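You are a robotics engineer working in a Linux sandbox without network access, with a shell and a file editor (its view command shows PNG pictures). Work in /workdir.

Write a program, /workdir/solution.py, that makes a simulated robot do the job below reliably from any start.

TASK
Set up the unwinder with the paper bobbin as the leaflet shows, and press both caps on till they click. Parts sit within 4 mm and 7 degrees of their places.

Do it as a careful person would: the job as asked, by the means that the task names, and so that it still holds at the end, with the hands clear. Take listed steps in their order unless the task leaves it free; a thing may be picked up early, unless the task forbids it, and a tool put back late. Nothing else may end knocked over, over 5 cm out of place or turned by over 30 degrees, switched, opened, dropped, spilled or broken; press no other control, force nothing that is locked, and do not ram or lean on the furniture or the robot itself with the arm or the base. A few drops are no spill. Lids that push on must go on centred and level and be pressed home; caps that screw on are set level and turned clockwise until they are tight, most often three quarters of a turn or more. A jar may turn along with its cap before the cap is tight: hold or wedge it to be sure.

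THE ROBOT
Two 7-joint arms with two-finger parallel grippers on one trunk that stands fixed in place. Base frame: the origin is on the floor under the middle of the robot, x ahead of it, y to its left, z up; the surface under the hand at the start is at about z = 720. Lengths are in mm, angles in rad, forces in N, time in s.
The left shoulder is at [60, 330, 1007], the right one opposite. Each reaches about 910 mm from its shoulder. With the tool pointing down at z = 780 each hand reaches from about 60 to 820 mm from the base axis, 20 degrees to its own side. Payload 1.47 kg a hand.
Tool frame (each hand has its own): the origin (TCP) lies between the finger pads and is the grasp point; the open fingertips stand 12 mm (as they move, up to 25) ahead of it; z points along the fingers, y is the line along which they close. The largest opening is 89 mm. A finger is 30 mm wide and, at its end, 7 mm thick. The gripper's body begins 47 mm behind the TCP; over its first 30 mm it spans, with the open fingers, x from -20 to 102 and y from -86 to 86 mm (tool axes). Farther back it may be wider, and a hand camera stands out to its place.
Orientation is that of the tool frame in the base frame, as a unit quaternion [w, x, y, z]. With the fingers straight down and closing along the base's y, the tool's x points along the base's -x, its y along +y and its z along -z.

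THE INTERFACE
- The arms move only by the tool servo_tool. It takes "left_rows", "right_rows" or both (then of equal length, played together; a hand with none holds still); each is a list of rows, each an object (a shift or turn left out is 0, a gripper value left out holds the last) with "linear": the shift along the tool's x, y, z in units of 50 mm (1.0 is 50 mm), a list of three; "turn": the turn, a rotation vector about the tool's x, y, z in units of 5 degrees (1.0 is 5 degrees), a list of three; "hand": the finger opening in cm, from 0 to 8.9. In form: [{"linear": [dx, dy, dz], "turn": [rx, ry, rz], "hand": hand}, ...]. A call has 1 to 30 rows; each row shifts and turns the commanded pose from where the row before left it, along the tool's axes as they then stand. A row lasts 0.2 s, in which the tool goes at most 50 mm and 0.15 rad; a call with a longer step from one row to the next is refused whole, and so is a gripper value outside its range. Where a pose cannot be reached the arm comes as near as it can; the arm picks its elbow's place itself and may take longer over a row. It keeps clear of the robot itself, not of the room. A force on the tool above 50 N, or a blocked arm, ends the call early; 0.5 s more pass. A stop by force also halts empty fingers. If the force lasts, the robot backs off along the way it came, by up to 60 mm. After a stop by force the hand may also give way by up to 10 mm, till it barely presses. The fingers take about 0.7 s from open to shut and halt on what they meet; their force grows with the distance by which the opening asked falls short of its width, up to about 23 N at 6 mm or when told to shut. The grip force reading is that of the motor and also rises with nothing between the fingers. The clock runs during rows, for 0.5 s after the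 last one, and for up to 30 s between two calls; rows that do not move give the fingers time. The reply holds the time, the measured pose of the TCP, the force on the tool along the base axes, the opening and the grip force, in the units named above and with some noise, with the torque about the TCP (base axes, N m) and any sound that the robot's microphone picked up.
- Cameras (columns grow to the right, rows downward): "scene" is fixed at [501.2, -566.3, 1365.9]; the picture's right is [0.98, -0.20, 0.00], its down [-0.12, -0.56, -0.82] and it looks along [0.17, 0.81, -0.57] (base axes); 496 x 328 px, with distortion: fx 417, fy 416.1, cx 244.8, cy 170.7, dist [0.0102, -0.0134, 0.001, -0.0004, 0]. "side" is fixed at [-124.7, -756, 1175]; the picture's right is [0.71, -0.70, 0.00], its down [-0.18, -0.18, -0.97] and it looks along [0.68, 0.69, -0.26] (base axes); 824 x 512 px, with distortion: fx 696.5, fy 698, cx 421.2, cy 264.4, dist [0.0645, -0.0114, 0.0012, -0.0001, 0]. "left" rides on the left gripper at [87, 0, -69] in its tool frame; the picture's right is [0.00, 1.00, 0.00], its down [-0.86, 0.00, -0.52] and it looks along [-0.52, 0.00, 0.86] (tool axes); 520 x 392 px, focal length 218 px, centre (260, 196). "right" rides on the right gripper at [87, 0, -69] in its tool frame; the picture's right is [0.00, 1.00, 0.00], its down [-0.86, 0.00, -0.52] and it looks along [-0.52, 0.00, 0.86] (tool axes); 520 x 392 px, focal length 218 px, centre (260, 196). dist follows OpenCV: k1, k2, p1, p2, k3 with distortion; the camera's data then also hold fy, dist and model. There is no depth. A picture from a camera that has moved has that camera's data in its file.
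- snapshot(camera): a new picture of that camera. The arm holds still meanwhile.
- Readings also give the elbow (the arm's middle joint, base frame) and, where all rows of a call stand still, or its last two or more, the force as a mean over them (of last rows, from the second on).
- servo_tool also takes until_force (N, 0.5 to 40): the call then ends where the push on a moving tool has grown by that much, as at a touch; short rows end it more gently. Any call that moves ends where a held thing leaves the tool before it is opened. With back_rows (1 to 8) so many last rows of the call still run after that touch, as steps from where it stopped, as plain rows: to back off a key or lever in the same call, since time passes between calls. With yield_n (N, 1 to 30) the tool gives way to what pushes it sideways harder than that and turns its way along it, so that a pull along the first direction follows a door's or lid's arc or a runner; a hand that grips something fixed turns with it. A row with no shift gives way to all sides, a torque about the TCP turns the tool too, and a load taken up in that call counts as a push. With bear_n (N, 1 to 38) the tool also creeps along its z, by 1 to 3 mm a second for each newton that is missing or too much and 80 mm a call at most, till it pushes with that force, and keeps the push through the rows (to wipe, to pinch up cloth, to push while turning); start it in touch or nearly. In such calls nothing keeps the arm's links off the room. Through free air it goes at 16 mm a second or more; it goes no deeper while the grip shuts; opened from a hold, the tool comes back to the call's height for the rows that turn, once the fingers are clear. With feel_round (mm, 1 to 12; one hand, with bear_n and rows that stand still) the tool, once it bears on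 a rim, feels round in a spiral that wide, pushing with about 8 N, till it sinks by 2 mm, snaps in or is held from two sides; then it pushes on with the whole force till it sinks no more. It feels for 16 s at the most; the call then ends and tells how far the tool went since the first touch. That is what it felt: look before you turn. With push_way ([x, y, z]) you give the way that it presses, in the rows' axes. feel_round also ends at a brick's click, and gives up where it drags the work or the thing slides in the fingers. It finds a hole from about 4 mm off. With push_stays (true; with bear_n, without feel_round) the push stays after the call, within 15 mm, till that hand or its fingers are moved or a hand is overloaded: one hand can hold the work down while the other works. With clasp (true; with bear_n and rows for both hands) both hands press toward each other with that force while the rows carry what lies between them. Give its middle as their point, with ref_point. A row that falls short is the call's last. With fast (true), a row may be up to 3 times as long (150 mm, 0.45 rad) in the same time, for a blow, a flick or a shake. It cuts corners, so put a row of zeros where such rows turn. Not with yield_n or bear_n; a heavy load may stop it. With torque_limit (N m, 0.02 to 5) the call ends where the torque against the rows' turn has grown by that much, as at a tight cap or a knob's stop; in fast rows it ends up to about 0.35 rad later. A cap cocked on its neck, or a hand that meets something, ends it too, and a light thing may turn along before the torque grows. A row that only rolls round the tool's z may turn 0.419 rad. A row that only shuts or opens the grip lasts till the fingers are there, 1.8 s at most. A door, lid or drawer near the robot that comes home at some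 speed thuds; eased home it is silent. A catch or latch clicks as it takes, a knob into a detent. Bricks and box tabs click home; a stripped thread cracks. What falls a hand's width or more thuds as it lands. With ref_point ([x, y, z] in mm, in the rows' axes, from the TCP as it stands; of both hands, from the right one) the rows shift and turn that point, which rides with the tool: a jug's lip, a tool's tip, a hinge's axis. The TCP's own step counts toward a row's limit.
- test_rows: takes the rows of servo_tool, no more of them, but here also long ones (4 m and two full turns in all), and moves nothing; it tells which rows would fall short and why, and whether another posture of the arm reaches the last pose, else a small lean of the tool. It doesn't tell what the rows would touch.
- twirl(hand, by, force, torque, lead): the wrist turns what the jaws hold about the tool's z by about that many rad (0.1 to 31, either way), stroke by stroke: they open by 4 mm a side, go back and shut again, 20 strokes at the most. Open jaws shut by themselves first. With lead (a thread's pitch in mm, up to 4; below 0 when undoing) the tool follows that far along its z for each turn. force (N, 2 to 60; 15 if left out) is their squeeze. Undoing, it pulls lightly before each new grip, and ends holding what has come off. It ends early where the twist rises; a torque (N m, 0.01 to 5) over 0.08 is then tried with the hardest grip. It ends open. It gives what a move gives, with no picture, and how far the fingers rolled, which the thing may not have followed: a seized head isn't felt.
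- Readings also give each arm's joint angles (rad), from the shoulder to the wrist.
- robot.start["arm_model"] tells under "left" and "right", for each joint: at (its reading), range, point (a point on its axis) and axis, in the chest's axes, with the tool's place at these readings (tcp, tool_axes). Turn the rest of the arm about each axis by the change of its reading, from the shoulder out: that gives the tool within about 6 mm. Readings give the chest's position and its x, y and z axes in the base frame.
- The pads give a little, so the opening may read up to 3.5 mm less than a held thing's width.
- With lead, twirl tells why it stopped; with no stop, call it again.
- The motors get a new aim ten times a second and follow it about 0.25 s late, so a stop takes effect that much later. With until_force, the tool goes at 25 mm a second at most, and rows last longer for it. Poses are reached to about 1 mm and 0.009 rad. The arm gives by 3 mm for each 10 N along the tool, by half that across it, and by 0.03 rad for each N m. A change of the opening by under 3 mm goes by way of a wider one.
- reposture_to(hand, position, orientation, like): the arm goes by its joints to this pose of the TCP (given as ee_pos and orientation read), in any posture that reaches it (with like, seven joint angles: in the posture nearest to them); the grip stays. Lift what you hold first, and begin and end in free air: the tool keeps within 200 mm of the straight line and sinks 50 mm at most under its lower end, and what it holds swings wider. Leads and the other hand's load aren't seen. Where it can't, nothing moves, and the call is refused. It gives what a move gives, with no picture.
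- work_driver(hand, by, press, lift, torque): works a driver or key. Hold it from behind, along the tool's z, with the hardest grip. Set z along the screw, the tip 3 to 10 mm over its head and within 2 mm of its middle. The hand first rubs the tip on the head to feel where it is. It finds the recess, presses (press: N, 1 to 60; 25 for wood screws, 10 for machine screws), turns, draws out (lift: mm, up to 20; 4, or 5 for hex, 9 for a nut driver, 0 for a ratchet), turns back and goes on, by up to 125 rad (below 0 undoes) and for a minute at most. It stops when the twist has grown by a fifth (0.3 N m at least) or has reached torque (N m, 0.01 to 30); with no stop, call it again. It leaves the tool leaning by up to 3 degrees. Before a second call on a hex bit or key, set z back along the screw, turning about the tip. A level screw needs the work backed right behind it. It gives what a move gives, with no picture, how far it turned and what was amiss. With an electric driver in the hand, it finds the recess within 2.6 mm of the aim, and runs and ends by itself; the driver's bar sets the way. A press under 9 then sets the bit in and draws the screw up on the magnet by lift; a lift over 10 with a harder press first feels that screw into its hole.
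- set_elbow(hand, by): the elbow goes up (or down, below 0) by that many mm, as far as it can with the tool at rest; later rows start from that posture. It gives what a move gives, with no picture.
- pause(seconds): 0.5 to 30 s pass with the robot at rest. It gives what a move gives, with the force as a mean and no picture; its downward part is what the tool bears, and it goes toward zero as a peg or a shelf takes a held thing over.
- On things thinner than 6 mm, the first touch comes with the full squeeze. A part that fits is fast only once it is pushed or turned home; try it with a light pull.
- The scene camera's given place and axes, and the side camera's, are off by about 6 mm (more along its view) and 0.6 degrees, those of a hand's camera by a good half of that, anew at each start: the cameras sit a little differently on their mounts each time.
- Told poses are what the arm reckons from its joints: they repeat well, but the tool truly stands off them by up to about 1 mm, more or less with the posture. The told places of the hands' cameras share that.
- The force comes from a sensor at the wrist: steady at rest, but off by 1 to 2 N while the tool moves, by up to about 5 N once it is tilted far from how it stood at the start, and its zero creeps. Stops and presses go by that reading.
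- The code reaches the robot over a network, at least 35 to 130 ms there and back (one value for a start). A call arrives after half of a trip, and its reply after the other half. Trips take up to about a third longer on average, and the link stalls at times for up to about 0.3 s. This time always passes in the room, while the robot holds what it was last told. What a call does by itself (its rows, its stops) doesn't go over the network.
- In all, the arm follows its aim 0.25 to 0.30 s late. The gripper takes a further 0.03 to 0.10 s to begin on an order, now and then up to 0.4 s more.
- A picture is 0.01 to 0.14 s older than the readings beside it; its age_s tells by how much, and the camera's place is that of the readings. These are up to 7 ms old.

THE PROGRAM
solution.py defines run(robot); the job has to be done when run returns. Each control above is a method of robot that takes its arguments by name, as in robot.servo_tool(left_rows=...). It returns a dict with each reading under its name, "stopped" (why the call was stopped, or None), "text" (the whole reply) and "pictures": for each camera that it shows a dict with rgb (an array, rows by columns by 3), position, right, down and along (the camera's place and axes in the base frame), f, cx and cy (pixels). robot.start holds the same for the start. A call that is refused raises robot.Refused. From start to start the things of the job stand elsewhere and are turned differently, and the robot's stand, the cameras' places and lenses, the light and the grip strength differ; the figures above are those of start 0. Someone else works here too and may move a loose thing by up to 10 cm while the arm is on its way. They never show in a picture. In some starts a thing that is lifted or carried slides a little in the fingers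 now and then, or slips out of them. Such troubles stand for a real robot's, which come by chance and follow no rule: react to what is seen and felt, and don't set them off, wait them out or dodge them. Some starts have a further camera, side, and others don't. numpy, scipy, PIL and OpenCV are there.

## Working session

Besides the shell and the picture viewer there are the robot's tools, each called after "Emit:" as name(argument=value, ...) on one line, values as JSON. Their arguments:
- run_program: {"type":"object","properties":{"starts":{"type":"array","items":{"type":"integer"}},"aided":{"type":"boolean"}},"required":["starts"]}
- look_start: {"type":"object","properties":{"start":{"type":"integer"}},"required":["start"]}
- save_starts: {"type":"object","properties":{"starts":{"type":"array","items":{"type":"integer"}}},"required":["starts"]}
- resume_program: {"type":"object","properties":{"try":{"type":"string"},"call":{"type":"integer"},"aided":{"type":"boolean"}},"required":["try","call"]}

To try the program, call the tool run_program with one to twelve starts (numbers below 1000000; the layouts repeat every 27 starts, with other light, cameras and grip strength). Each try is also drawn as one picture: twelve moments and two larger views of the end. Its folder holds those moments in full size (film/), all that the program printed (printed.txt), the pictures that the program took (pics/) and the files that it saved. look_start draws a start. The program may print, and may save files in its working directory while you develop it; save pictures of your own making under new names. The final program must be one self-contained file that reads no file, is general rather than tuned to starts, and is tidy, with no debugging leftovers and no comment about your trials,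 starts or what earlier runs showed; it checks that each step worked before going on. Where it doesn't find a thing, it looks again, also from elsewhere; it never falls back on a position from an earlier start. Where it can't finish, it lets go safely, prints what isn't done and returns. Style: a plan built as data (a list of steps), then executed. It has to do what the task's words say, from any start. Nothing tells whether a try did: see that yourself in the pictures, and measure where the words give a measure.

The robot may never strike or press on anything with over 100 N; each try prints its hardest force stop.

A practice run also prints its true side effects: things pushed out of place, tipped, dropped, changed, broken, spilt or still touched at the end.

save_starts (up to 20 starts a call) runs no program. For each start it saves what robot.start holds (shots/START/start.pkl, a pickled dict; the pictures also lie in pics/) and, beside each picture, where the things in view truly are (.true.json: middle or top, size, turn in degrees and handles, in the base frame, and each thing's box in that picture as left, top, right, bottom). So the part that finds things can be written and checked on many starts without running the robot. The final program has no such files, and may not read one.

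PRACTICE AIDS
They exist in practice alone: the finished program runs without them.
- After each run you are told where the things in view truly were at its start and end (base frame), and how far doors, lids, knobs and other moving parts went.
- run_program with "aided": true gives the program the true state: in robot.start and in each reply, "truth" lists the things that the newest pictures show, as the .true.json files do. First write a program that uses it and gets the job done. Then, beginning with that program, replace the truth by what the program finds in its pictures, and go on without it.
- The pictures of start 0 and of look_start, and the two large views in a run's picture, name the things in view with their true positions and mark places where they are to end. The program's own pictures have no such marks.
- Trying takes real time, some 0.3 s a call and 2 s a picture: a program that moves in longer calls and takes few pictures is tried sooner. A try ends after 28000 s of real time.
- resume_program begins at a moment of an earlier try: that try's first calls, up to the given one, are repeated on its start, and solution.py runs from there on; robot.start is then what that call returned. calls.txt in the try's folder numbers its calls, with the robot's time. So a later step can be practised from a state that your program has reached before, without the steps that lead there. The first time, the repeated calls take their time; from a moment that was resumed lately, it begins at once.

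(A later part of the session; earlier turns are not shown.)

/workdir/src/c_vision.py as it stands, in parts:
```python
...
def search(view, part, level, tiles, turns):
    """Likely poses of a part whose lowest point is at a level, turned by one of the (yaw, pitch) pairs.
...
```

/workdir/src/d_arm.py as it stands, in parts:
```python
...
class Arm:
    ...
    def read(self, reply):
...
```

Emit:
run_program(starts=[224,225,226,227,228,229,230,231,232,233,234,235])

```text
start 224: the program ran to its end; ended at 518 s after 288 calls; force stops 0; side effects: none; picture: runs/029_start224/film.png
truly, at the start (base frame, mm): brake disc middle [645.0, 271.0, 752.0], turned -174.0 degrees; side flange middle [736.0, 315.0, 787.0], turned -174.0 degrees; wooden hub middle [688.0, -101.0, 746.0], turned -153.0 degrees; paper bobbin middle [792.0, -179.0, 777.0], turned -153.0 degrees; side flange middle [743.0, 246.0, 787.0], turned -174.0 degrees; guide roller middle [591.0, 265.0, 740.0], turned -174.0 degrees; axle cap middle [687.0, -199.0, 742.0], turned 47.0 degrees; pin cap middle [634.0, -161.0, 738.0], turned -82.0 degrees; bobbin cradle middle [730.0, -172.0, 730.0], turned -125.0 degrees; flange rack middle [690.0, 275.0, 739.0], turned -84.0 degrees
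truly, at the end (base frame, mm): brake disc middle [705.0, 102.0, 824.0], turned 0.0 degrees; side flange middle [705.0, 38.0, 825.0], turned -180.0 degrees; wooden hub middle [705.0, 66.0, 825.0], turned 0.0 degrees; paper bobbin middle [705.0, 66.0, 823.0], turned 0.0 degrees; side flange middle [705.0, 93.0, 825.0], turned -180.0 degrees; guide roller middle [591.0, 265.0, 740.0], turned -57.0 degrees; axle cap middle [673.0, 74.0, 734.0], turned -7.0 degrees; pin cap middle [634.0, -161.0, 739.0], turned -36.0 degrees
truly, parts that move: brown mailer left inner wall turns from 90 (shut) to 0 (open) degrees: 0 at the start, 0 to 0 on the way, 0 at the end; brown mailer left wall top turns from 90 (shut) to 0 (open) degrees: 0 at the start, 0 to 0 on the way, 0 at the end; brown mailer left outer wall turns from 90 (shut) to 0 (open) degrees: -0 at the start, -0 to -0 on the way, -0 at the end
axle cap: it is not between the fingers
axle cap: it slipped out of the fingers
Stopped: the axle cap lies where no hand can take it. Not put on: axle cap, guide roller, pin cap.

start 225: the program ran to its end; ended at 475 s after 262 calls; force stops 0; side effects: none; picture: runs/029_start225/film.png
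truly, at the start (base frame, mm): brake disc middle [659.0, 229.0, 752.0], turned -156.0 degrees; side flange middle [732.0, 299.0, 787.0], turned -156.0 degrees; wooden hub middle [610.0, -226.0, 746.0], turned -120.0 degrees; paper bobbin middle [740.0, -235.0, 777.0], turned -120.0 degrees; side flange middle [760.0, 235.0, 787.0], turned -156.0 degrees; guide roller middle [608.0, 207.0, 740.0], turned -156.0 degrees; axle cap middle [662.0, -308.0, 742.0], turned 79.0 degrees; pin cap middle [598.0, -305.0, 738.0], turned -49.0 degrees
truly, at the end (base frame, mm): brake disc middle [705.0, 51.0, 825.0], turned -180.0 degrees; side flange middle [705.0, -12.0, 824.0], turned -180.0 degrees; wooden hub middle [705.0, 15.0, 825.0], turned 0.0 degrees; paper bobbin middle [705.0, 16.0, 823.0], turned 0.0 degrees; side flange middle [705.0, 42.0, 825.0], turned 0.0 degrees; guide roller middle [613.0, 15.0, 782.0], turned 0.0 degrees; axle cap middle [705.0, -28.0, 825.0], turned 0.0 degrees; pin cap middle [613.0, -25.0, 782.0], turned 0.0 degrees; bobbin cradle middle [684.0, -263.0, 730.0], turned -92.0 degrees

start 226: the program ran to its end; ended at 498 s after 276 calls; force stops 0; side effects: none; picture: runs/029_start226/film.png
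truly, at the start (base frame, mm): brake disc middle [635.0, 272.0, 752.0], turned 165.0 degrees; side flange middle [736.0, 282.0, 787.0], turned 165.0 degrees; wooden hub middle [610.0, -80.0, 746.0], turned -140.0 degrees; paper bobbin middle [730.0, -132.0, 777.0], turned -140.0 degrees; side flange middle [717.0, 214.0, 787.0], turned 165.0 degrees; guide roller middle [582.0, 287.0, 740.0], turned 165.0 degrees; axle cap middle [632.0, -176.0, 742.0], turned 60.0 degrees; pin cap middle [572.0, -151.0, 738.0], turned -68.0 degrees
truly, at the end (base frame, mm): brake disc middle [705.0, 51.0, 824.0], turned 0.0 degrees; side flange middle [705.0, -12.0, 824.0], turned 0.0 degrees; wooden hub middle [705.0, 15.0, 824.0], turned 0.0 degrees; paper bobbin middle [705.0, 16.0, 823.0], turned 180.0 degrees; side flange middle [705.0, 42.0, 825.0], turned 0.0 degrees; guide roller middle [613.0, 15.0, 782.0], turned 0.0 degrees; axle cap middle [705.0, -28.0, 825.0], turned 0.0 degrees; pin cap middle [613.0, -25.0, 782.0], turned 0.0 degrees; flange rack middle [678.0, 261.0, 739.0], turned -105.0 degrees
truly, parts that move: brown mailer left inner wall turns from 90 (shut) to 0 (open) degrees: 0 at the start, 0 to 0 on the way, 0 at the end

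start 227: the program ran to its end; ended at 660 s after 364 calls; force stops 0; side effects: none; picture: runs/029_start227/film.png
truly, at the start (base frame, mm): brake disc middle [684.0, 478.0, 752.0], turned 160.0 degrees; side flange middle [785.0, 478.0, 787.0], turned 160.0 degrees; wooden hub middle [617.0, -64.0, 746.0], turned -111.0 degrees; paper bobbin middle [747.0, -53.0, 777.0], turned -111.0 degrees; side flange middle [761.0, 412.0, 787.0], turned 160.0 degrees; guide roller middle [632.0, 496.0, 740.0], turned 160.0 degrees; axle cap middle [681.0, -137.0, 742.0], turned 88.0 degrees; pin cap middle [617.0, -144.0, 738.0], turned -40.0 degrees
truly, at the end (base frame, mm): brake disc middle [705.0, 201.0, 825.0], turned -1.0 degrees; side flange middle [705.0, 138.0, 825.0], turned -180.0 degrees; wooden hub middle [705.0, 165.0, 824.0], turned 0.0 degrees; paper bobbin middle [705.0, 166.0, 823.0], turned 0.0 degrees; side flange middle [705.0, 192.0, 824.0], turned 180.0 degrees; guide roller middle [613.0, 165.0, 782.0], turned 0.0 degrees; axle cap middle [705.0, 122.0, 825.0], turned 0.0 degrees; pin cap middle [613.0, 125.0, 782.0], turned 180.0 degrees; orange packet middle [655.0, -400.0, 728.0], turned -6.0 degrees
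truly, parts that move: brown mailer left inner wall turns from 90 (shut) to 0 (open) degrees: 0 at the start, 0 to 0 on the way, 0 at the end; brown mailer left wall top turns from 90 (shut) to 0 (open) degrees: 0 at the start, 0 to 0 on the way, 0 at the end; brown mailer left outer wall turns from 90 (shut) to 0 (open) degrees: -0 at the start, -0 to -0 on the way, -0 at the end; brown mailer left back ear turns from 90 (shut) to 0 (open) degrees: 0 at the start, 0 to 0 on the way, 0 at the end; brown mailer left front ear turns from 90 (shut) to 0 (open) degrees: -0 at the start, -0 to -0 on the way, -0 at the end
side flange: it is not between the fingers
pin cap: it is not between the fingers

start 228: the program ran to its end; ended at 547 s after 305 calls; force stops 0; side effects: none; picture: runs/029_start228/film.png
truly, at the start (base frame, mm): brake disc middle [693.0, 317.0, 752.0], turned 146.0 degrees; side flange middle [791.0, 292.0, 787.0], turned 146.0 degrees; wooden hub middle [619.0, -176.0, 746.0], turned -126.0 degrees; paper bobbin middle [747.0, -199.0, 777.0], turned -126.0 degrees; side flange middle [751.0, 235.0, 787.0], turned 146.0 degrees; guide roller middle [647.0, 348.0, 740.0], turned 146.0 degrees; axle cap middle [662.0, -264.0, 742.0], turned 73.0 degrees; pin cap middle [598.0, -254.0, 738.0], turned -55.0 degrees
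truly, at the end (base frame, mm): brake disc middle [705.0, 51.0, 825.0], turned 0.0 degrees; side flange middle [705.0, -12.0, 824.0], turned 0.0 degrees; wooden hub middle [705.0, 15.0, 825.0], turned 0.0 degrees; paper bobbin middle [705.0, 16.0, 823.0], turned 0.0 degrees; side flange middle [705.0, 42.0, 825.0], turned 0.0 degrees; guide roller middle [613.0, 15.0, 782.0], turned 0.0 degrees; axle cap middle [705.0, -28.0, 825.0], turned 0.0 degrees; pin cap middle [613.0, -25.0, 782.0], turned 0.0 degrees
truly, parts that move: brown mailer left inner wall turns from 90 (shut) to 0 (open) degrees: 0 at the start, 0 to 0 on the way, 0 at the end; brown mailer left wall top turns from 90 (shut) to 0 (open) degrees: 0 at the start, 0 to 0 on the way, 0 at the end; brown mailer left outer wall turns from 90 (shut) to 0 (open) degrees: -0 at the start, -0 to -0 on the way, -0 at the end; brown mailer left back ear turns from 90 (shut) to 0 (open) degrees: 0 at the start, 0 to 0 on the way, 0 at the end; brown mailer left front ear turns from 90 (shut) to 0 (open) degrees: -0 at the start, -0 to -0 on the way, -0 at the end
pin cap: it is not between the fingers

start 229: the program ran to its end; ended at 470 s after 262 calls; force stops 0; side effects: none; picture: runs/029_start229/film.png
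truly, at the start (base frame, mm): brake disc middle [657.0, 276.0, 752.0], turned -175.0 degrees; side flange middle [749.0, 319.0, 787.0], turned -175.0 degrees; wooden hub middle [646.0, -143.0, 746.0], turned -131.0 degrees; paper bobbin middle [772.0, -176.0, 777.0], turned -131.0 degrees; side flange middle [755.0, 250.0, 787.0], turned -175.0 degrees; guide roller middle [603.0, 271.0, 740.0], turned -175.0 degrees; axle cap middle [682.0, -234.0, 742.0], turned 69.0 degrees; pin cap middle [619.0, -219.0, 738.0], turned -59.0 degrees; flange rack middle [702.0, 280.0, 739.0], turned -85.0 degrees; bobbin cradle middle [712.0, -193.0, 730.0], turned -102.0 degrees
truly, at the end (base frame, mm): brake disc middle [705.0, 101.0, 824.0], turned 0.0 degrees; side flange middle [705.0, 38.0, 824.0], turned 180.0 degrees; wooden hub middle [705.0, 65.0, 825.0], turned 0.0 degrees; paper bobbin middle [705.0, 66.0, 823.0], turned 0.0 degrees; side flange middle [705.0, 92.0, 825.0], turned 0.0 degrees; guide roller middle [613.0, 65.0, 782.0], turned 0.0 degrees; axle cap middle [705.0, 22.0, 825.0], turned 0.0 degrees; pin cap middle [613.0, 25.0, 782.0], turned 0.0 degrees

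start 230: the program ran to its end; ended at 476 s after 266 calls; force stops 0; side effects: none; picture: runs/029_start230/film.png
truly, at the start (base frame, mm): brake disc middle [661.0, 474.0, 752.0], turned 180.0 degrees; side flange middle [756.0, 508.0, 787.0], turned 180.0 degrees; wooden hub middle [591.0, -30.0, 746.0], turned -116.0 degrees; paper bobbin middle [721.0, -29.0, 777.0], turned -116.0 degrees; side flange middle [756.0, 438.0, 787.0], turned 180.0 degrees; guide roller middle [606.0, 474.0, 740.0], turned 180.0 degrees; axle cap middle [650.0, -109.0, 742.0], turned 84.0 degrees; pin cap middle [585.0, -111.0, 738.0], turned -44.0 degrees; bobbin cradle middle [667.0, -62.0, 730.0], turned -87.0 degrees
truly, at the end (base frame, mm): brake disc middle [705.0, 251.0, 825.0], turned 0.0 degrees; side flange middle [705.0, 188.0, 825.0], turned 0.0 degrees; wooden hub middle [705.0, 215.0, 824.0], turned 0.0 degrees; paper bobbin middle [705.0, 216.0, 823.0], turned 0.0 degrees; side flange middle [705.0, 242.0, 825.0], turned 0.0 degrees; guide roller middle [613.0, 215.0, 782.0], turned 0.0 degrees; axle cap middle [705.0, 172.0, 825.0], turned 0.0 degrees; pin cap middle [613.0, 175.0, 782.0], turned 0.0 degrees; orange packet middle [655.0, -350.0, 728.0], turned -6.0 degrees; brown mailer left front ear middle [566.0, -547.0, 721.0], turned to -0.0 degrees (shut 90.0, open 0.0); brown mailer left inner wall middle [645.0, -478.0, 721.0], turned to 0.0 degrees (shut 90.0, open 0.0)
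truly, parts that move: brown mailer left front ear turns from 90 (shut) to 0 (open) degrees: -0 at the start, -0 to -0 on the way, -0 at the end; brown mailer left inner wall turns from 90 (shut) to 0 (open) degrees: 0 at the start, 0 to 0 on the way, 0 at the end; brown mailer left wall top turns from 90 (shut) to 0 (open) degrees: 0 at the start, 0 to 0 on the way, 0 at the end; brown mailer left outer wall turns from 90 (shut) to 0 (open) degrees: -0 at the start, -0 to -0 on the way, -0 at the end; brown mailer left back ear turns from 90 (shut) to 0 (open) degrees: 0 at the start, 0 to 0 on the way, 0 at the end

start 231: the program ran to its end; ended at 503 s after 278 calls; force stops 0; side effects: none; picture: runs/029_start231/film.png
truly, at the start (base frame, mm): brake disc middle [622.0, 373.0, 752.0], turned 180.0 degrees; side flange middle [717.0, 408.0, 787.0], turned 180.0 degrees; wooden hub middle [590.0, -213.0, 746.0], turned -97.0 degrees; paper bobbin middle [713.0, -170.0, 777.0], turned -97.0 degrees; side flange middle [717.0, 338.0, 787.0], turned 180.0 degrees; guide roller middle [567.0, 374.0, 740.0], turned 180.0 degrees; axle cap middle [671.0, -269.0, 742.0], turned 103.0 degrees; pin cap middle [610.0, -291.0, 738.0], turned -26.0 degrees
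truly, at the end (base frame, mm): brake disc middle [705.0, 101.0, 825.0], turned 0.0 degrees; side flange middle [705.0, 38.0, 825.0], turned 180.0 degrees; wooden hub middle [705.0, 65.0, 824.0], turned 0.0 degrees; paper bobbin middle [705.0, 66.0, 823.0], turned 180.0 degrees; side flange middle [705.0, 92.0, 824.0], turned 0.0 degrees; guide roller middle [613.0, 65.0, 782.0], turned 0.0 degrees; axle cap middle [705.0, 22.0, 825.0], turned 0.0 degrees; pin cap middle [613.0, 25.0, 782.0], turned 0.0 degrees; flange rack middle [667.0, 373.0, 739.0], turned -90.0 degrees; bobbin cradle middle [673.0, -218.0, 730.0], turned -68.0 degrees
truly, parts that move: brown mailer left inner wall turns from 90 (shut) to 0 (open) degrees: 0 at the start, 0 to 0 on the way, 0 at the end; brown mailer left wall top turns from 90 (shut) to 0 (open) degrees: 0 at the start, 0 to 0 on the way, 0 at the end; brown mailer left outer wall turns from 90 (shut) to 0 (open) degrees: -0 at the start, -0 to -0 on the way, -0 at the end

start 232: the program ran to its end; ended at 460 s after 263 calls; force stops 0; side effects: none; picture: runs/029_start232/film.png
truly, at the start (base frame, mm): brake disc middle [679.0, 304.0, 752.0], turned 156.0 degrees; side flange middle [780.0, 297.0, 787.0], turned 156.0 degrees; wooden hub middle [650.0, -82.0, 746.0], turned -138.0 degrees; paper bobbin middle [771.0, -130.0, 777.0], turned -138.0 degrees; side flange middle [751.0, 233.0, 787.0], turned 156.0 degrees; guide roller middle [629.0, 326.0, 740.0], turned 156.0 degrees; axle cap middle [675.0, -177.0, 742.0], turned 62.0 degrees; pin cap middle [614.0, -154.0, 738.0], turned -67.0 degrees
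truly, at the end (base frame, mm): brake disc middle [705.0, 51.0, 824.0], turned 0.0 degrees; side flange middle [705.0, -12.0, 824.0], turned 0.0 degrees; wooden hub middle [705.0, 15.0, 825.0], turned 0.0 degrees; paper bobbin middle [705.0, 16.0, 823.0], turned 0.0 degrees; side flange middle [705.0, 42.0, 825.0], turned 0.0 degrees; guide roller middle [613.0, 15.0, 782.0], turned 0.0 degrees; axle cap middle [705.0, -28.0, 825.0], turned 0.0 degrees; pin cap middle [613.0, -25.0, 782.0], turned 0.0 degrees

start 233: the program ran to its end; ended at 536 s after 300 calls; force stops 0; side effects: none; picture: runs/029_start233/film.png
truly, at the start (base frame, mm): brake disc middle [715.0, 367.0, 752.0], turned 156.0 degrees; side flange middle [816.0, 361.0, 787.0], turned 156.0 degrees; wooden hub middle [594.0, -117.0, 746.0], turned -88.0 degrees; paper bobbin middle [709.0, -56.0, 777.0], turned -88.0 degrees; side flange middle [788.0, 297.0, 787.0], turned 156.0 degrees; guide roller middle [665.0, 389.0, 740.0], turned 156.0 degrees; axle cap middle [683.0, -160.0, 742.0], turned 111.0 degrees; pin cap middle [626.0, -191.0, 738.0], turned -17.0 degrees; flange rack middle [756.0, 349.0, 739.0], turned -114.0 degrees
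truly, at the end (base frame, mm): brake disc middle [705.0, 151.0, 825.0], turned 0.0 degrees; side flange middle [705.0, 88.0, 824.0], turned 180.0 degrees; wooden hub middle [705.0, 115.0, 824.0], turned 0.0 degrees; paper bobbin middle [705.0, 116.0, 823.0], turned 0.0 degrees; side flange middle [705.0, 142.0, 825.0], turned 0.0 degrees; guide roller middle [613.0, 115.0, 782.0], turned 0.0 degrees; axle cap middle [705.0, 72.0, 825.0], turned 0.0 degrees; pin cap middle [613.0, 75.0, 782.0], turned 0.0 degrees; orange packet middle [655.0, -450.0, 728.0], turned -6.0 degrees
truly, parts that move: brown mailer left inner wall turns from 90 (shut) to 0 (open) degrees: 0 at the start, 0 to 0 on the way, 0 at the end; brown mailer left wall top turns from 90 (shut) to 0 (open) degrees: 0 at the start, 0 to 0 on the way, 0 at the end; brown mailer left outer wall turns from 90 (shut) to 0 (open) degrees: -0 at the start, -0 to -0 on the way, -0 at the end; brown mailer left back ear turns from 90 (shut) to 0 (open) degrees: 0 at the start, 0 to 0 on the way, 0 at the end; brown mailer left lid wing turns from 90 (shut) to 0 (open) degrees: 0 at the start, 0 to 0 on the way, 0 at the end; brown mailer left front ear turns from 90 (shut) to 0 (open) degrees: -0 at the start, -0 to -0 on the way, -0 at the end
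pin cap: it is not between the fingers

start 234: the program ran to its end; ended at 871 s after 492 calls; force stops 0; side effects: none; picture: runs/029_start234/film.png
truly, at the start (base frame, mm): brake disc middle [627.0, 246.0, 752.0], turned -175.0 degrees; side flange middle [719.0, 290.0, 787.0], turned -175.0 degrees; wooden hub middle [611.0, -190.0, 746.0], turned -113.0 degrees; paper bobbin middle [741.0, -183.0, 777.0], turned -113.0 degrees; side flange middle [725.0, 220.0, 787.0], turned -175.0 degrees; guide roller middle [573.0, 241.0, 740.0], turned -175.0 degrees; axle cap middle [673.0, -265.0, 742.0], turned 87.0 degrees; pin cap middle [608.0, -270.0, 738.0], turned -42.0 degrees; bobbin cradle middle [689.0, -218.0, 730.0], turned -85.0 degrees; flange rack middle [672.0, 250.0, 739.0], turned -85.0 degrees
truly, at the end (base frame, mm): brake disc middle [705.0, 101.0, 824.0], turned 0.0 degrees; side flange middle [705.0, 38.0, 825.0], turned 180.0 degrees; wooden hub middle [705.0, 65.0, 825.0], turned 0.0 degrees; paper bobbin middle [705.0, 66.0, 823.0], turned 180.0 degrees; side flange middle [705.0, 92.0, 825.0], turned 0.0 degrees; guide roller middle [613.0, 65.0, 782.0], turned 0.0 degrees; axle cap middle [705.0, 22.0, 825.0], turned 0.0 degrees; pin cap middle [613.0, 25.0, 782.0], turned 180.0 degrees; flange rack middle [672.0, 250.0, 739.0], turned -85.0 degrees
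truly, parts that move: brown mailer left inner wall turns from 90 (shut) to 0 (open) degrees: 0 at the start, 0 to 0 on the way, 0 at the end; brown mailer left wall top turns from 90 (shut) to 0 (open) degrees: 0 at the start, 0 to 0 on the way, 0 at the end; brown mailer left outer wall turns from 90 (shut) to 0 (open) degrees: -0 at the start, -0 to -0 on the way, -0 at the end; brown mailer left back ear turns from 90 (shut) to 0 (open) degrees: 0 at the start, 0 to 0 on the way, 0 at the end; brown mailer left lid wing turns from 90 (shut) to 0 (open) degrees: 0 at the start, 0 to 0 on the way, 0 at the end; brown mailer left front ear turns from 90 (shut) to 0 (open) degrees: -0 at the start, -0 to -0 on the way, -0 at the end
wooden hub: it slipped out of the fingers
pin cap: it is not between the fingers
pin cap: it is not between the fingers

start 235: the program ran to its end; ended at 521 s after 294 calls; force stops 0; side effects: none; picture: runs/029_start235/film.png
truly, at the start (base frame, mm): brake disc middle [697.0, 462.0, 752.0], turned -179.0 degrees; side flange middle [791.0, 498.0, 787.0], turned -179.0 degrees; wooden hub middle [614.0, 54.0, 746.0], turned -143.0 degrees; paper bobbin middle [730.0, -5.0, 777.0], turned -143.0 degrees; side flange middle [792.0, 428.0, 787.0], turned -179.0 degrees; guide roller middle [642.0, 461.0, 740.0], turned -179.0 degrees; axle cap middle [630.0, -42.0, 742.0], turned 56.0 degrees; pin cap middle [571.0, -14.0, 738.0], turned -72.0 degrees; flange rack middle [742.0, 462.0, 739.0], turned -89.0 degrees; bobbin cradle middle [667.0, -9.0, 730.0], turned -115.0 degrees
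truly, at the end (base frame, mm): brake disc middle [705.0, 201.0, 825.0], turned 180.0 degrees; side flange middle [705.0, 138.0, 825.0], turned 180.0 degrees; wooden hub middle [705.0, 165.0, 824.0], turned 0.0 degrees; paper bobbin middle [705.0, 166.0, 823.0], turned 0.0 degrees; side flange middle [705.0, 192.0, 824.0], turned 180.0 degrees; guide roller middle [613.0, 165.0, 782.0], turned 180.0 degrees; axle cap middle [705.0, 122.0, 825.0], turned 0.0 degrees; pin cap middle [613.0, 125.0, 782.0], turned 0.0 degrees; orange packet middle [655.0, -400.0, 728.0], turned -6.0 degrees
guide roller: it slipped out of the fingers
```

```bash
cd /workdir; for s in 224 227 228 233 234 235; do echo == $s; grep -v "view" runs/029_start$s/log.txt | sed 's/ j \[[^]]*\]//; s/ true .*//' | awk '{a[NR]=$0} /hover/{h=NR} /TROUBLE/{print a[h]; for(i=NR-3;i<=NR;i++) if(i>h) print a[i]; t=1} /examine/&&t{print; t=0}' | cut -c1-150; done
```

```text
== 224
 332.2 hover axle cap right [   0.    -0.  -125.5] 25 [ 687.6 -198.2  742.8  -35.1    0. ] [-0.4  0.3 -0. ] [0.  0.  0.4] 0.72
 344.1 in hand [0.5 0.  0.5] [-0.  -0.  -0.1] 0.83
 344.1 route 0.91 0.0
 347.8    . r [699.1  -3.  841.1] F [-0.3 -0.7 -0.4] w 0.0  heard: thud
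 347.8 TROUBLE it is not between the fingers
 391.6 examine axle cap 4 [712.7  18.8 729.  -56.2 -90. ] 0.47
 408.4 hover axle cap right [ 52.8 -15.4  73.8] 25 [713.   18.3 729.  -42.5 -90. ] [ 0.3 -0.5 -0. ] [0. 0. 0.] 0.63
 421.3 route 61.56 32.94
 425.1    . r [702.1 -18.2 867.6] F [-1.   0.9  0.5] w 0.0 stopped in row 13 (right hand): the held thing left the tool; the commanded pose is now the
 426.4    . r [701.5 -17.6 867.4] F [-0.7  0.3 -0.1] w 0.0  
 426.4 TROUBLE it slipped out of the fingers
 493.9 examine axle cap 4 [672.7  75.3 734.9  -9.3   0. ] 0.39
== 227
 118.4 hover side flange left [ -8.7 -23.5 -20.2] 25 [761.8 411.5 787.7 -20.2  -0. ] [-0.8  0.5  0. ] [-0.  -0.   0.1] 0.61
 130.6 in hand [-0.1 -0.   0.5] [-0.1  0.  -0.3] 0.72
 130.6 route 96.08 103.02
 137.4    . l [682.8 109.5 889.6] F [0.4 0.3 0.2] w 0.0  
 137.4 TROUBLE it is not between the fingers
 183.0 examine side flange 4 [705.1 111.  780.1   0.4  -0. ] 0.86
 537.5 hover pin cap right [ -0.   -0.  -79.8] 25 [ 616.3 -143.6  738.3    5.1    0. ] [0.2 0.6 0. ] [ 0.  -0.  -5.1] 0.71
 544.5    . r [ 617.5 -153.3  758.6] F [ 0.3  0.5 -0.5] w 32.8  
 545.8    . r [ 617.5 -153.3  758.5] F [ 0.1  0.7 -0.5] w 0.0  
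 545.8 gripped 0.0 21.0 [-0.2 -0.4 -0.7]
 545.8 TROUBLE it is not between the fingers
 575.8 examine pin cap 4 [ 614.2 -143.5  730.5    6.6   -0. ] 0.02
== 228
 462.1 hover pin cap right [ -0.    0.  -96.3] 25 [ 598.1 -253.8  738.3   -8.4    0. ] [ 0.2  0.  -0. ] [ 0.  -0.  -2.1] 0.66
 469.1    . r [ 597.1 -263.6  758.1] F [ 0.3 -0.9  0.2] w 32.8  
 470.3    . r [ 597.1 -263.6  758.1] F [ 0.3 -0.7  0. ] w 0.0  
 470.3 gripped 0.0 21.0 [-0.1 -0.5 -0.3]
 470.3 TROUBLE it is not between the fingers
 498.7 examine pin cap 4 [ 604.  -223.3  738.3  -17.    -0. ] 0.8
== 233
 450.9 hover pin cap right [  0.    0.  -59.7] 25 [ 625.3 -191.   738.3   30.6    0. ] [-0.4  0.3 -0. ] [-0.  -0.   0.3] 0.66
 457.7    . r [ 630.3 -199.5  757.7] F [ 0.1 -0.1 -0.3] w 32.8  
 458.7    . r [ 630.2 -199.5  757.6] F [ 0.2 -0.1 -0.5] w 0.0  
 458.7 gripped 0.0 21.0 [-0.2  0.1  0.2]
 458.7 TROUBLE it is not between the fingers
 486.6 examine pin cap 4 [ 609.2 -165.1  738.3   26.3    0. ] 0.66
== 234
 167.1 hover wooden hub right [  0.    0.  -86.1] 25 [ 611.  -190.3  745.7    5.    -0. ] [-0.8 -0.2 -0. ] [-0.  -0.   1.1] 0.37
 179.5 route 0.39 0.0
 183.4    . r [679.9 -57.  827.7] F [ 0.7 -0.1 -0.7] w 0.0 stopped in row 10 (right hand): the held thing left the tool; the commanded pose is now the
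 184.7    . r [678.1 -55.8 826.8] F [ 0.   0.  -0.2] w 0.0  
 184.7 TROUBLE it slipped out of the fingers
 232.6 examine wooden hub 4 [702.  -97.2 738.    4.5  -0. ] 0.7
 601.6 hover pin cap right [ -0.  -0. -75.] 25 [ 608.9 -269.9  738.3    3.2    0. ] [ 0.9  1.4 -0. ] [  0.   -0.  -11.8] 0.56
 608.9    . r [ 610.1 -280.3  758.5] F [ 0.1  0.2 -0.1] w 32.8  
 610.1    . r [ 610.1 -280.3  758.5] F [ 0.1  0.1 -0.2] w 0.0  
 610.1 gripped 0.0 21.0 [ 0.4 -0.6 -0.7]
 610.1 TROUBLE it is not between the fingers
 637.7 examine pin cap 4 [ 606.6 -270.7  738.3    7.4   -0. ] 0.01
 678.8 hover pin cap right [  0.    0.  -34.4] 25 [ 609.9 -207.5  738.3   54.8    0. ] [-0.6  0.2 -0. ] [-0.   0.  -0.8] 0.65
 690.3 in hand [-0.2  0.  -0.8] [-0.  0.  0.] 0.67
 690.3 route 0.61 2.36
 694.0    . r [604.6  -0.7 803.2] F [0.2 0.1 0. ] w 0.0  
 694.0 TROUBLE it is not between the fingers
 740.9 examine pin cap 4 [ 627.6   40.1  728.  -119.4  -90. ] 0.68
== 235
 377.2 hover guide roller left [ -0.   -0.  -88.8] 35 [640.7 460.5 740.    1.2  -0. ] [0.2 0.1 0.1] [-0. -0.  0.] 0.84
 387.2    . l [640.7 460.3 769.8] F [-0.3 -0.1  0.1] w 23.7  
 389.3    . l [641.1 460.6 803.1] F [-0.2 -0.2  0.3] w 0.0 stopped in row 6 (left hand): the held thing left the tool; the commanded pose is now the m
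 390.5    . l [641.1 460.6 803.1] F [-0.2 -0.2  0.3] w 0.0  
 390.5 TROUBLE it slipped out of the fingers
 418.8 examine guide roller 3 [ 640.4  461.7  739.9 -178.9   -0. ] 0.84
```

```bash
cd /workdir; cat > dev/scan.py <<'EOF'
import glob,re,sys,numpy as np,collections
def vec(s): return np.array([float(x) for x in s.replace(',',' ').split()])
Q=collections.defaultdict(list)
for f in sorted(sum((glob.glob('runs/%s*/log.txt'%r) for r in sys.argv[1:]),[])):
    L=open(f).read().split('\n'); part=None; out=[]; n=0; last=None
    for i,l in enumerate(L):
        m=re.search(r'hover (.*?) (left|right)',l)
        if m:
            part=m.group(1); q=float(re.search(r'\] ([\d.]+) true',l).group(1)); Q['hover',part].append(q)
        if ' enter ' in l: n+=1
        if 'seated' in l:
            if n>6: out.append('%s enters %d'%(part,n))
            n=0; q=float(l.split()[-1])
            if q>0.1: Q['seated',part].append(q)
        if 'in hand' in l:
            q=float(re.search(r'\] ([\d.]+) true',l).group(1)); Q['hand',part].append(q)
            d=vec(re.search(r'\[(.*?)\]',l).group(1))
            if np.linalg.norm(d)>3 and q>.35: out.append('%s slid %s'%(part,d))
        m=re.search(r' F \[(.*?)\]',l)
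        if m and np.linalg.norm(vec(m.group(1)))>14: out.append('%s F %s t=%s'%(part,m.group(1),l.split()[0]))
        if 'not arrived' in l and np.linalg.norm(vec(re.search(r'\[(.*?)\]',l).group(1)))>4.5: out.append(str(part)+l[6:40])
        if 'refused' in l: out.append('refused t=%s'%l.split()[0])
        if 'gripped' in l and np.linalg.norm(vec(re.search(r'\[(.*?)\]',l).group(1)))>2.5: out.append(str(part)+l[6:])
        if ' snap ' in l and ' 28 ' in l: out.append(l[6:30])
    if out: print(f[5:-8],'; '.join(out))
for k in sorted(Q): print(k,len(Q[k]),np.percentile(Q[k],[0,5,50]).round(2))
EOF
python3 dev/scan.py 028 029
```

```text
028_start212 wooden hub enters 8
028_start213 brake disc slid [2.3 0.4 3.8]; brake disc slid [-1.1  0.  -2.8]; axle cap gripped 28.8 30.0 [ 0.  -1.7 -7.8]; axle cap enters 7
028_start214 wooden hub enters 8
028_start217 wooden hub enters 9; axle cap enters 7
028_start218 axle cap enters 24
028_start219 paper bobbin slid [ 0.2  0.1 -3.5]; paper bobbin slid [-0.3 -0.2  3.1]
028_start220 wooden hub enters 8
028_start221 wooden hub enters 8
028_start222 brake disc slid [-2.1 -0.2 -3.2]
029_start225 paper bobbin slid [-6.4  0.3 -9.1]; side flange slid [-4.  -0.1 -7.4]
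029_start226 wooden hub enters 8
029_start227 axle cap enters 7
029_start228 wooden hub enters 8
029_start231 side flange slid [ -7.9  -0.1 -11.8]
029_start233 side flange slid [-3.5 -0.  -4. ]
029_start234 axle cap enters 7
029_start235 side flange slid [-2.4 -0.  -3. ]; side flange slid [-11.   -0.  -12.8]
('hand', 'axle cap') 48 [0.33 0.47 0.72]
('hand', 'brake disc') 48 [0.62 0.72 0.81]
('hand', 'guide roller') 46 [0.65 0.76 0.86]
('hand', 'paper bobbin') 50 [0.39 0.43 0.76]
('hand', 'pin cap') 49 [0.5  0.58 0.71]
('hand', 'side flange') 97 [0.65 0.71 0.85]
('hand', 'wooden hub') 52 [0.55 0.58 0.78]
('hover', 'axle cap') 26 [0.46 0.48 0.63]
('hover', 'brake disc') 24 [0.43 0.48 0.55]
('hover', 'guide roller') 25 [0.22 0.67 0.84]
('hover', 'paper bobbin') 26 [0.35 0.4  0.6 ]
('hover', 'pin cap') 35 [0.   0.51 0.66]
('hover', 'side flange') 51 [0.47 0.51 0.61]
('hover', 'wooden hub') 27 [0.29 0.32 0.44]
('seated', 'axle cap') 23 [0.46 0.48 0.74]
('seated', 'brake disc') 24 [0.56 0.58 0.68]
('seated', 'guide roller') 23 [0.85 0.87 0.9 ]
('seated', 'paper bobbin') 49 [0.35 0.41 0.82]
('seated', 'pin cap') 24 [0.25 0.43 0.74]
('seated', 'side flange') 76 [0.21 0.34 0.83]
('seated', 'wooden hub') 24 [0.45 0.47 0.84]
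```

```bash
cd /workdir && ls && cat build.py && wc -l src/*.py && python3 build.py final && wc -l solution.py && grep -n "dbg\|note(" solution.py | head
```

```text
all.txt
build.py
dev
m1.png
m2.png
m3.png
pics
runs
shots
solution.py
src
src_012
src_015
src_017
src_018
src_023
src_026
src_029
start0
import glob,sys
final='final' in sys.argv
parts=[open(f).read() for f in sorted(glob.glob('/workdir/src/*.py'))]
if not final: parts.insert(1,'\n'+open('/workdir/dev/dbg.py').read())
for a in sys.argv[1:]:
    if a.endswith('.py'): parts.append(open(a).read())
    if '=' in a: parts.append('\n'+a+'\n')
s=''.join(parts)
if final: s=''.join(l for l in s.splitlines(True) if not l.rstrip().endswith('#dbg'))
compile(s,'solution.py','exec'); open('/workdir/solution.py','w').write(s); print(len(s.splitlines()),'lines')
  168 src/a_head.py
  119 src/b_things.py
  410 src/c_vision.py
  223 src/d_arm.py
  393 src/e_plan.py
  499 src/f_job.py
 1812 total
1788 lines
1788 solution.py
```

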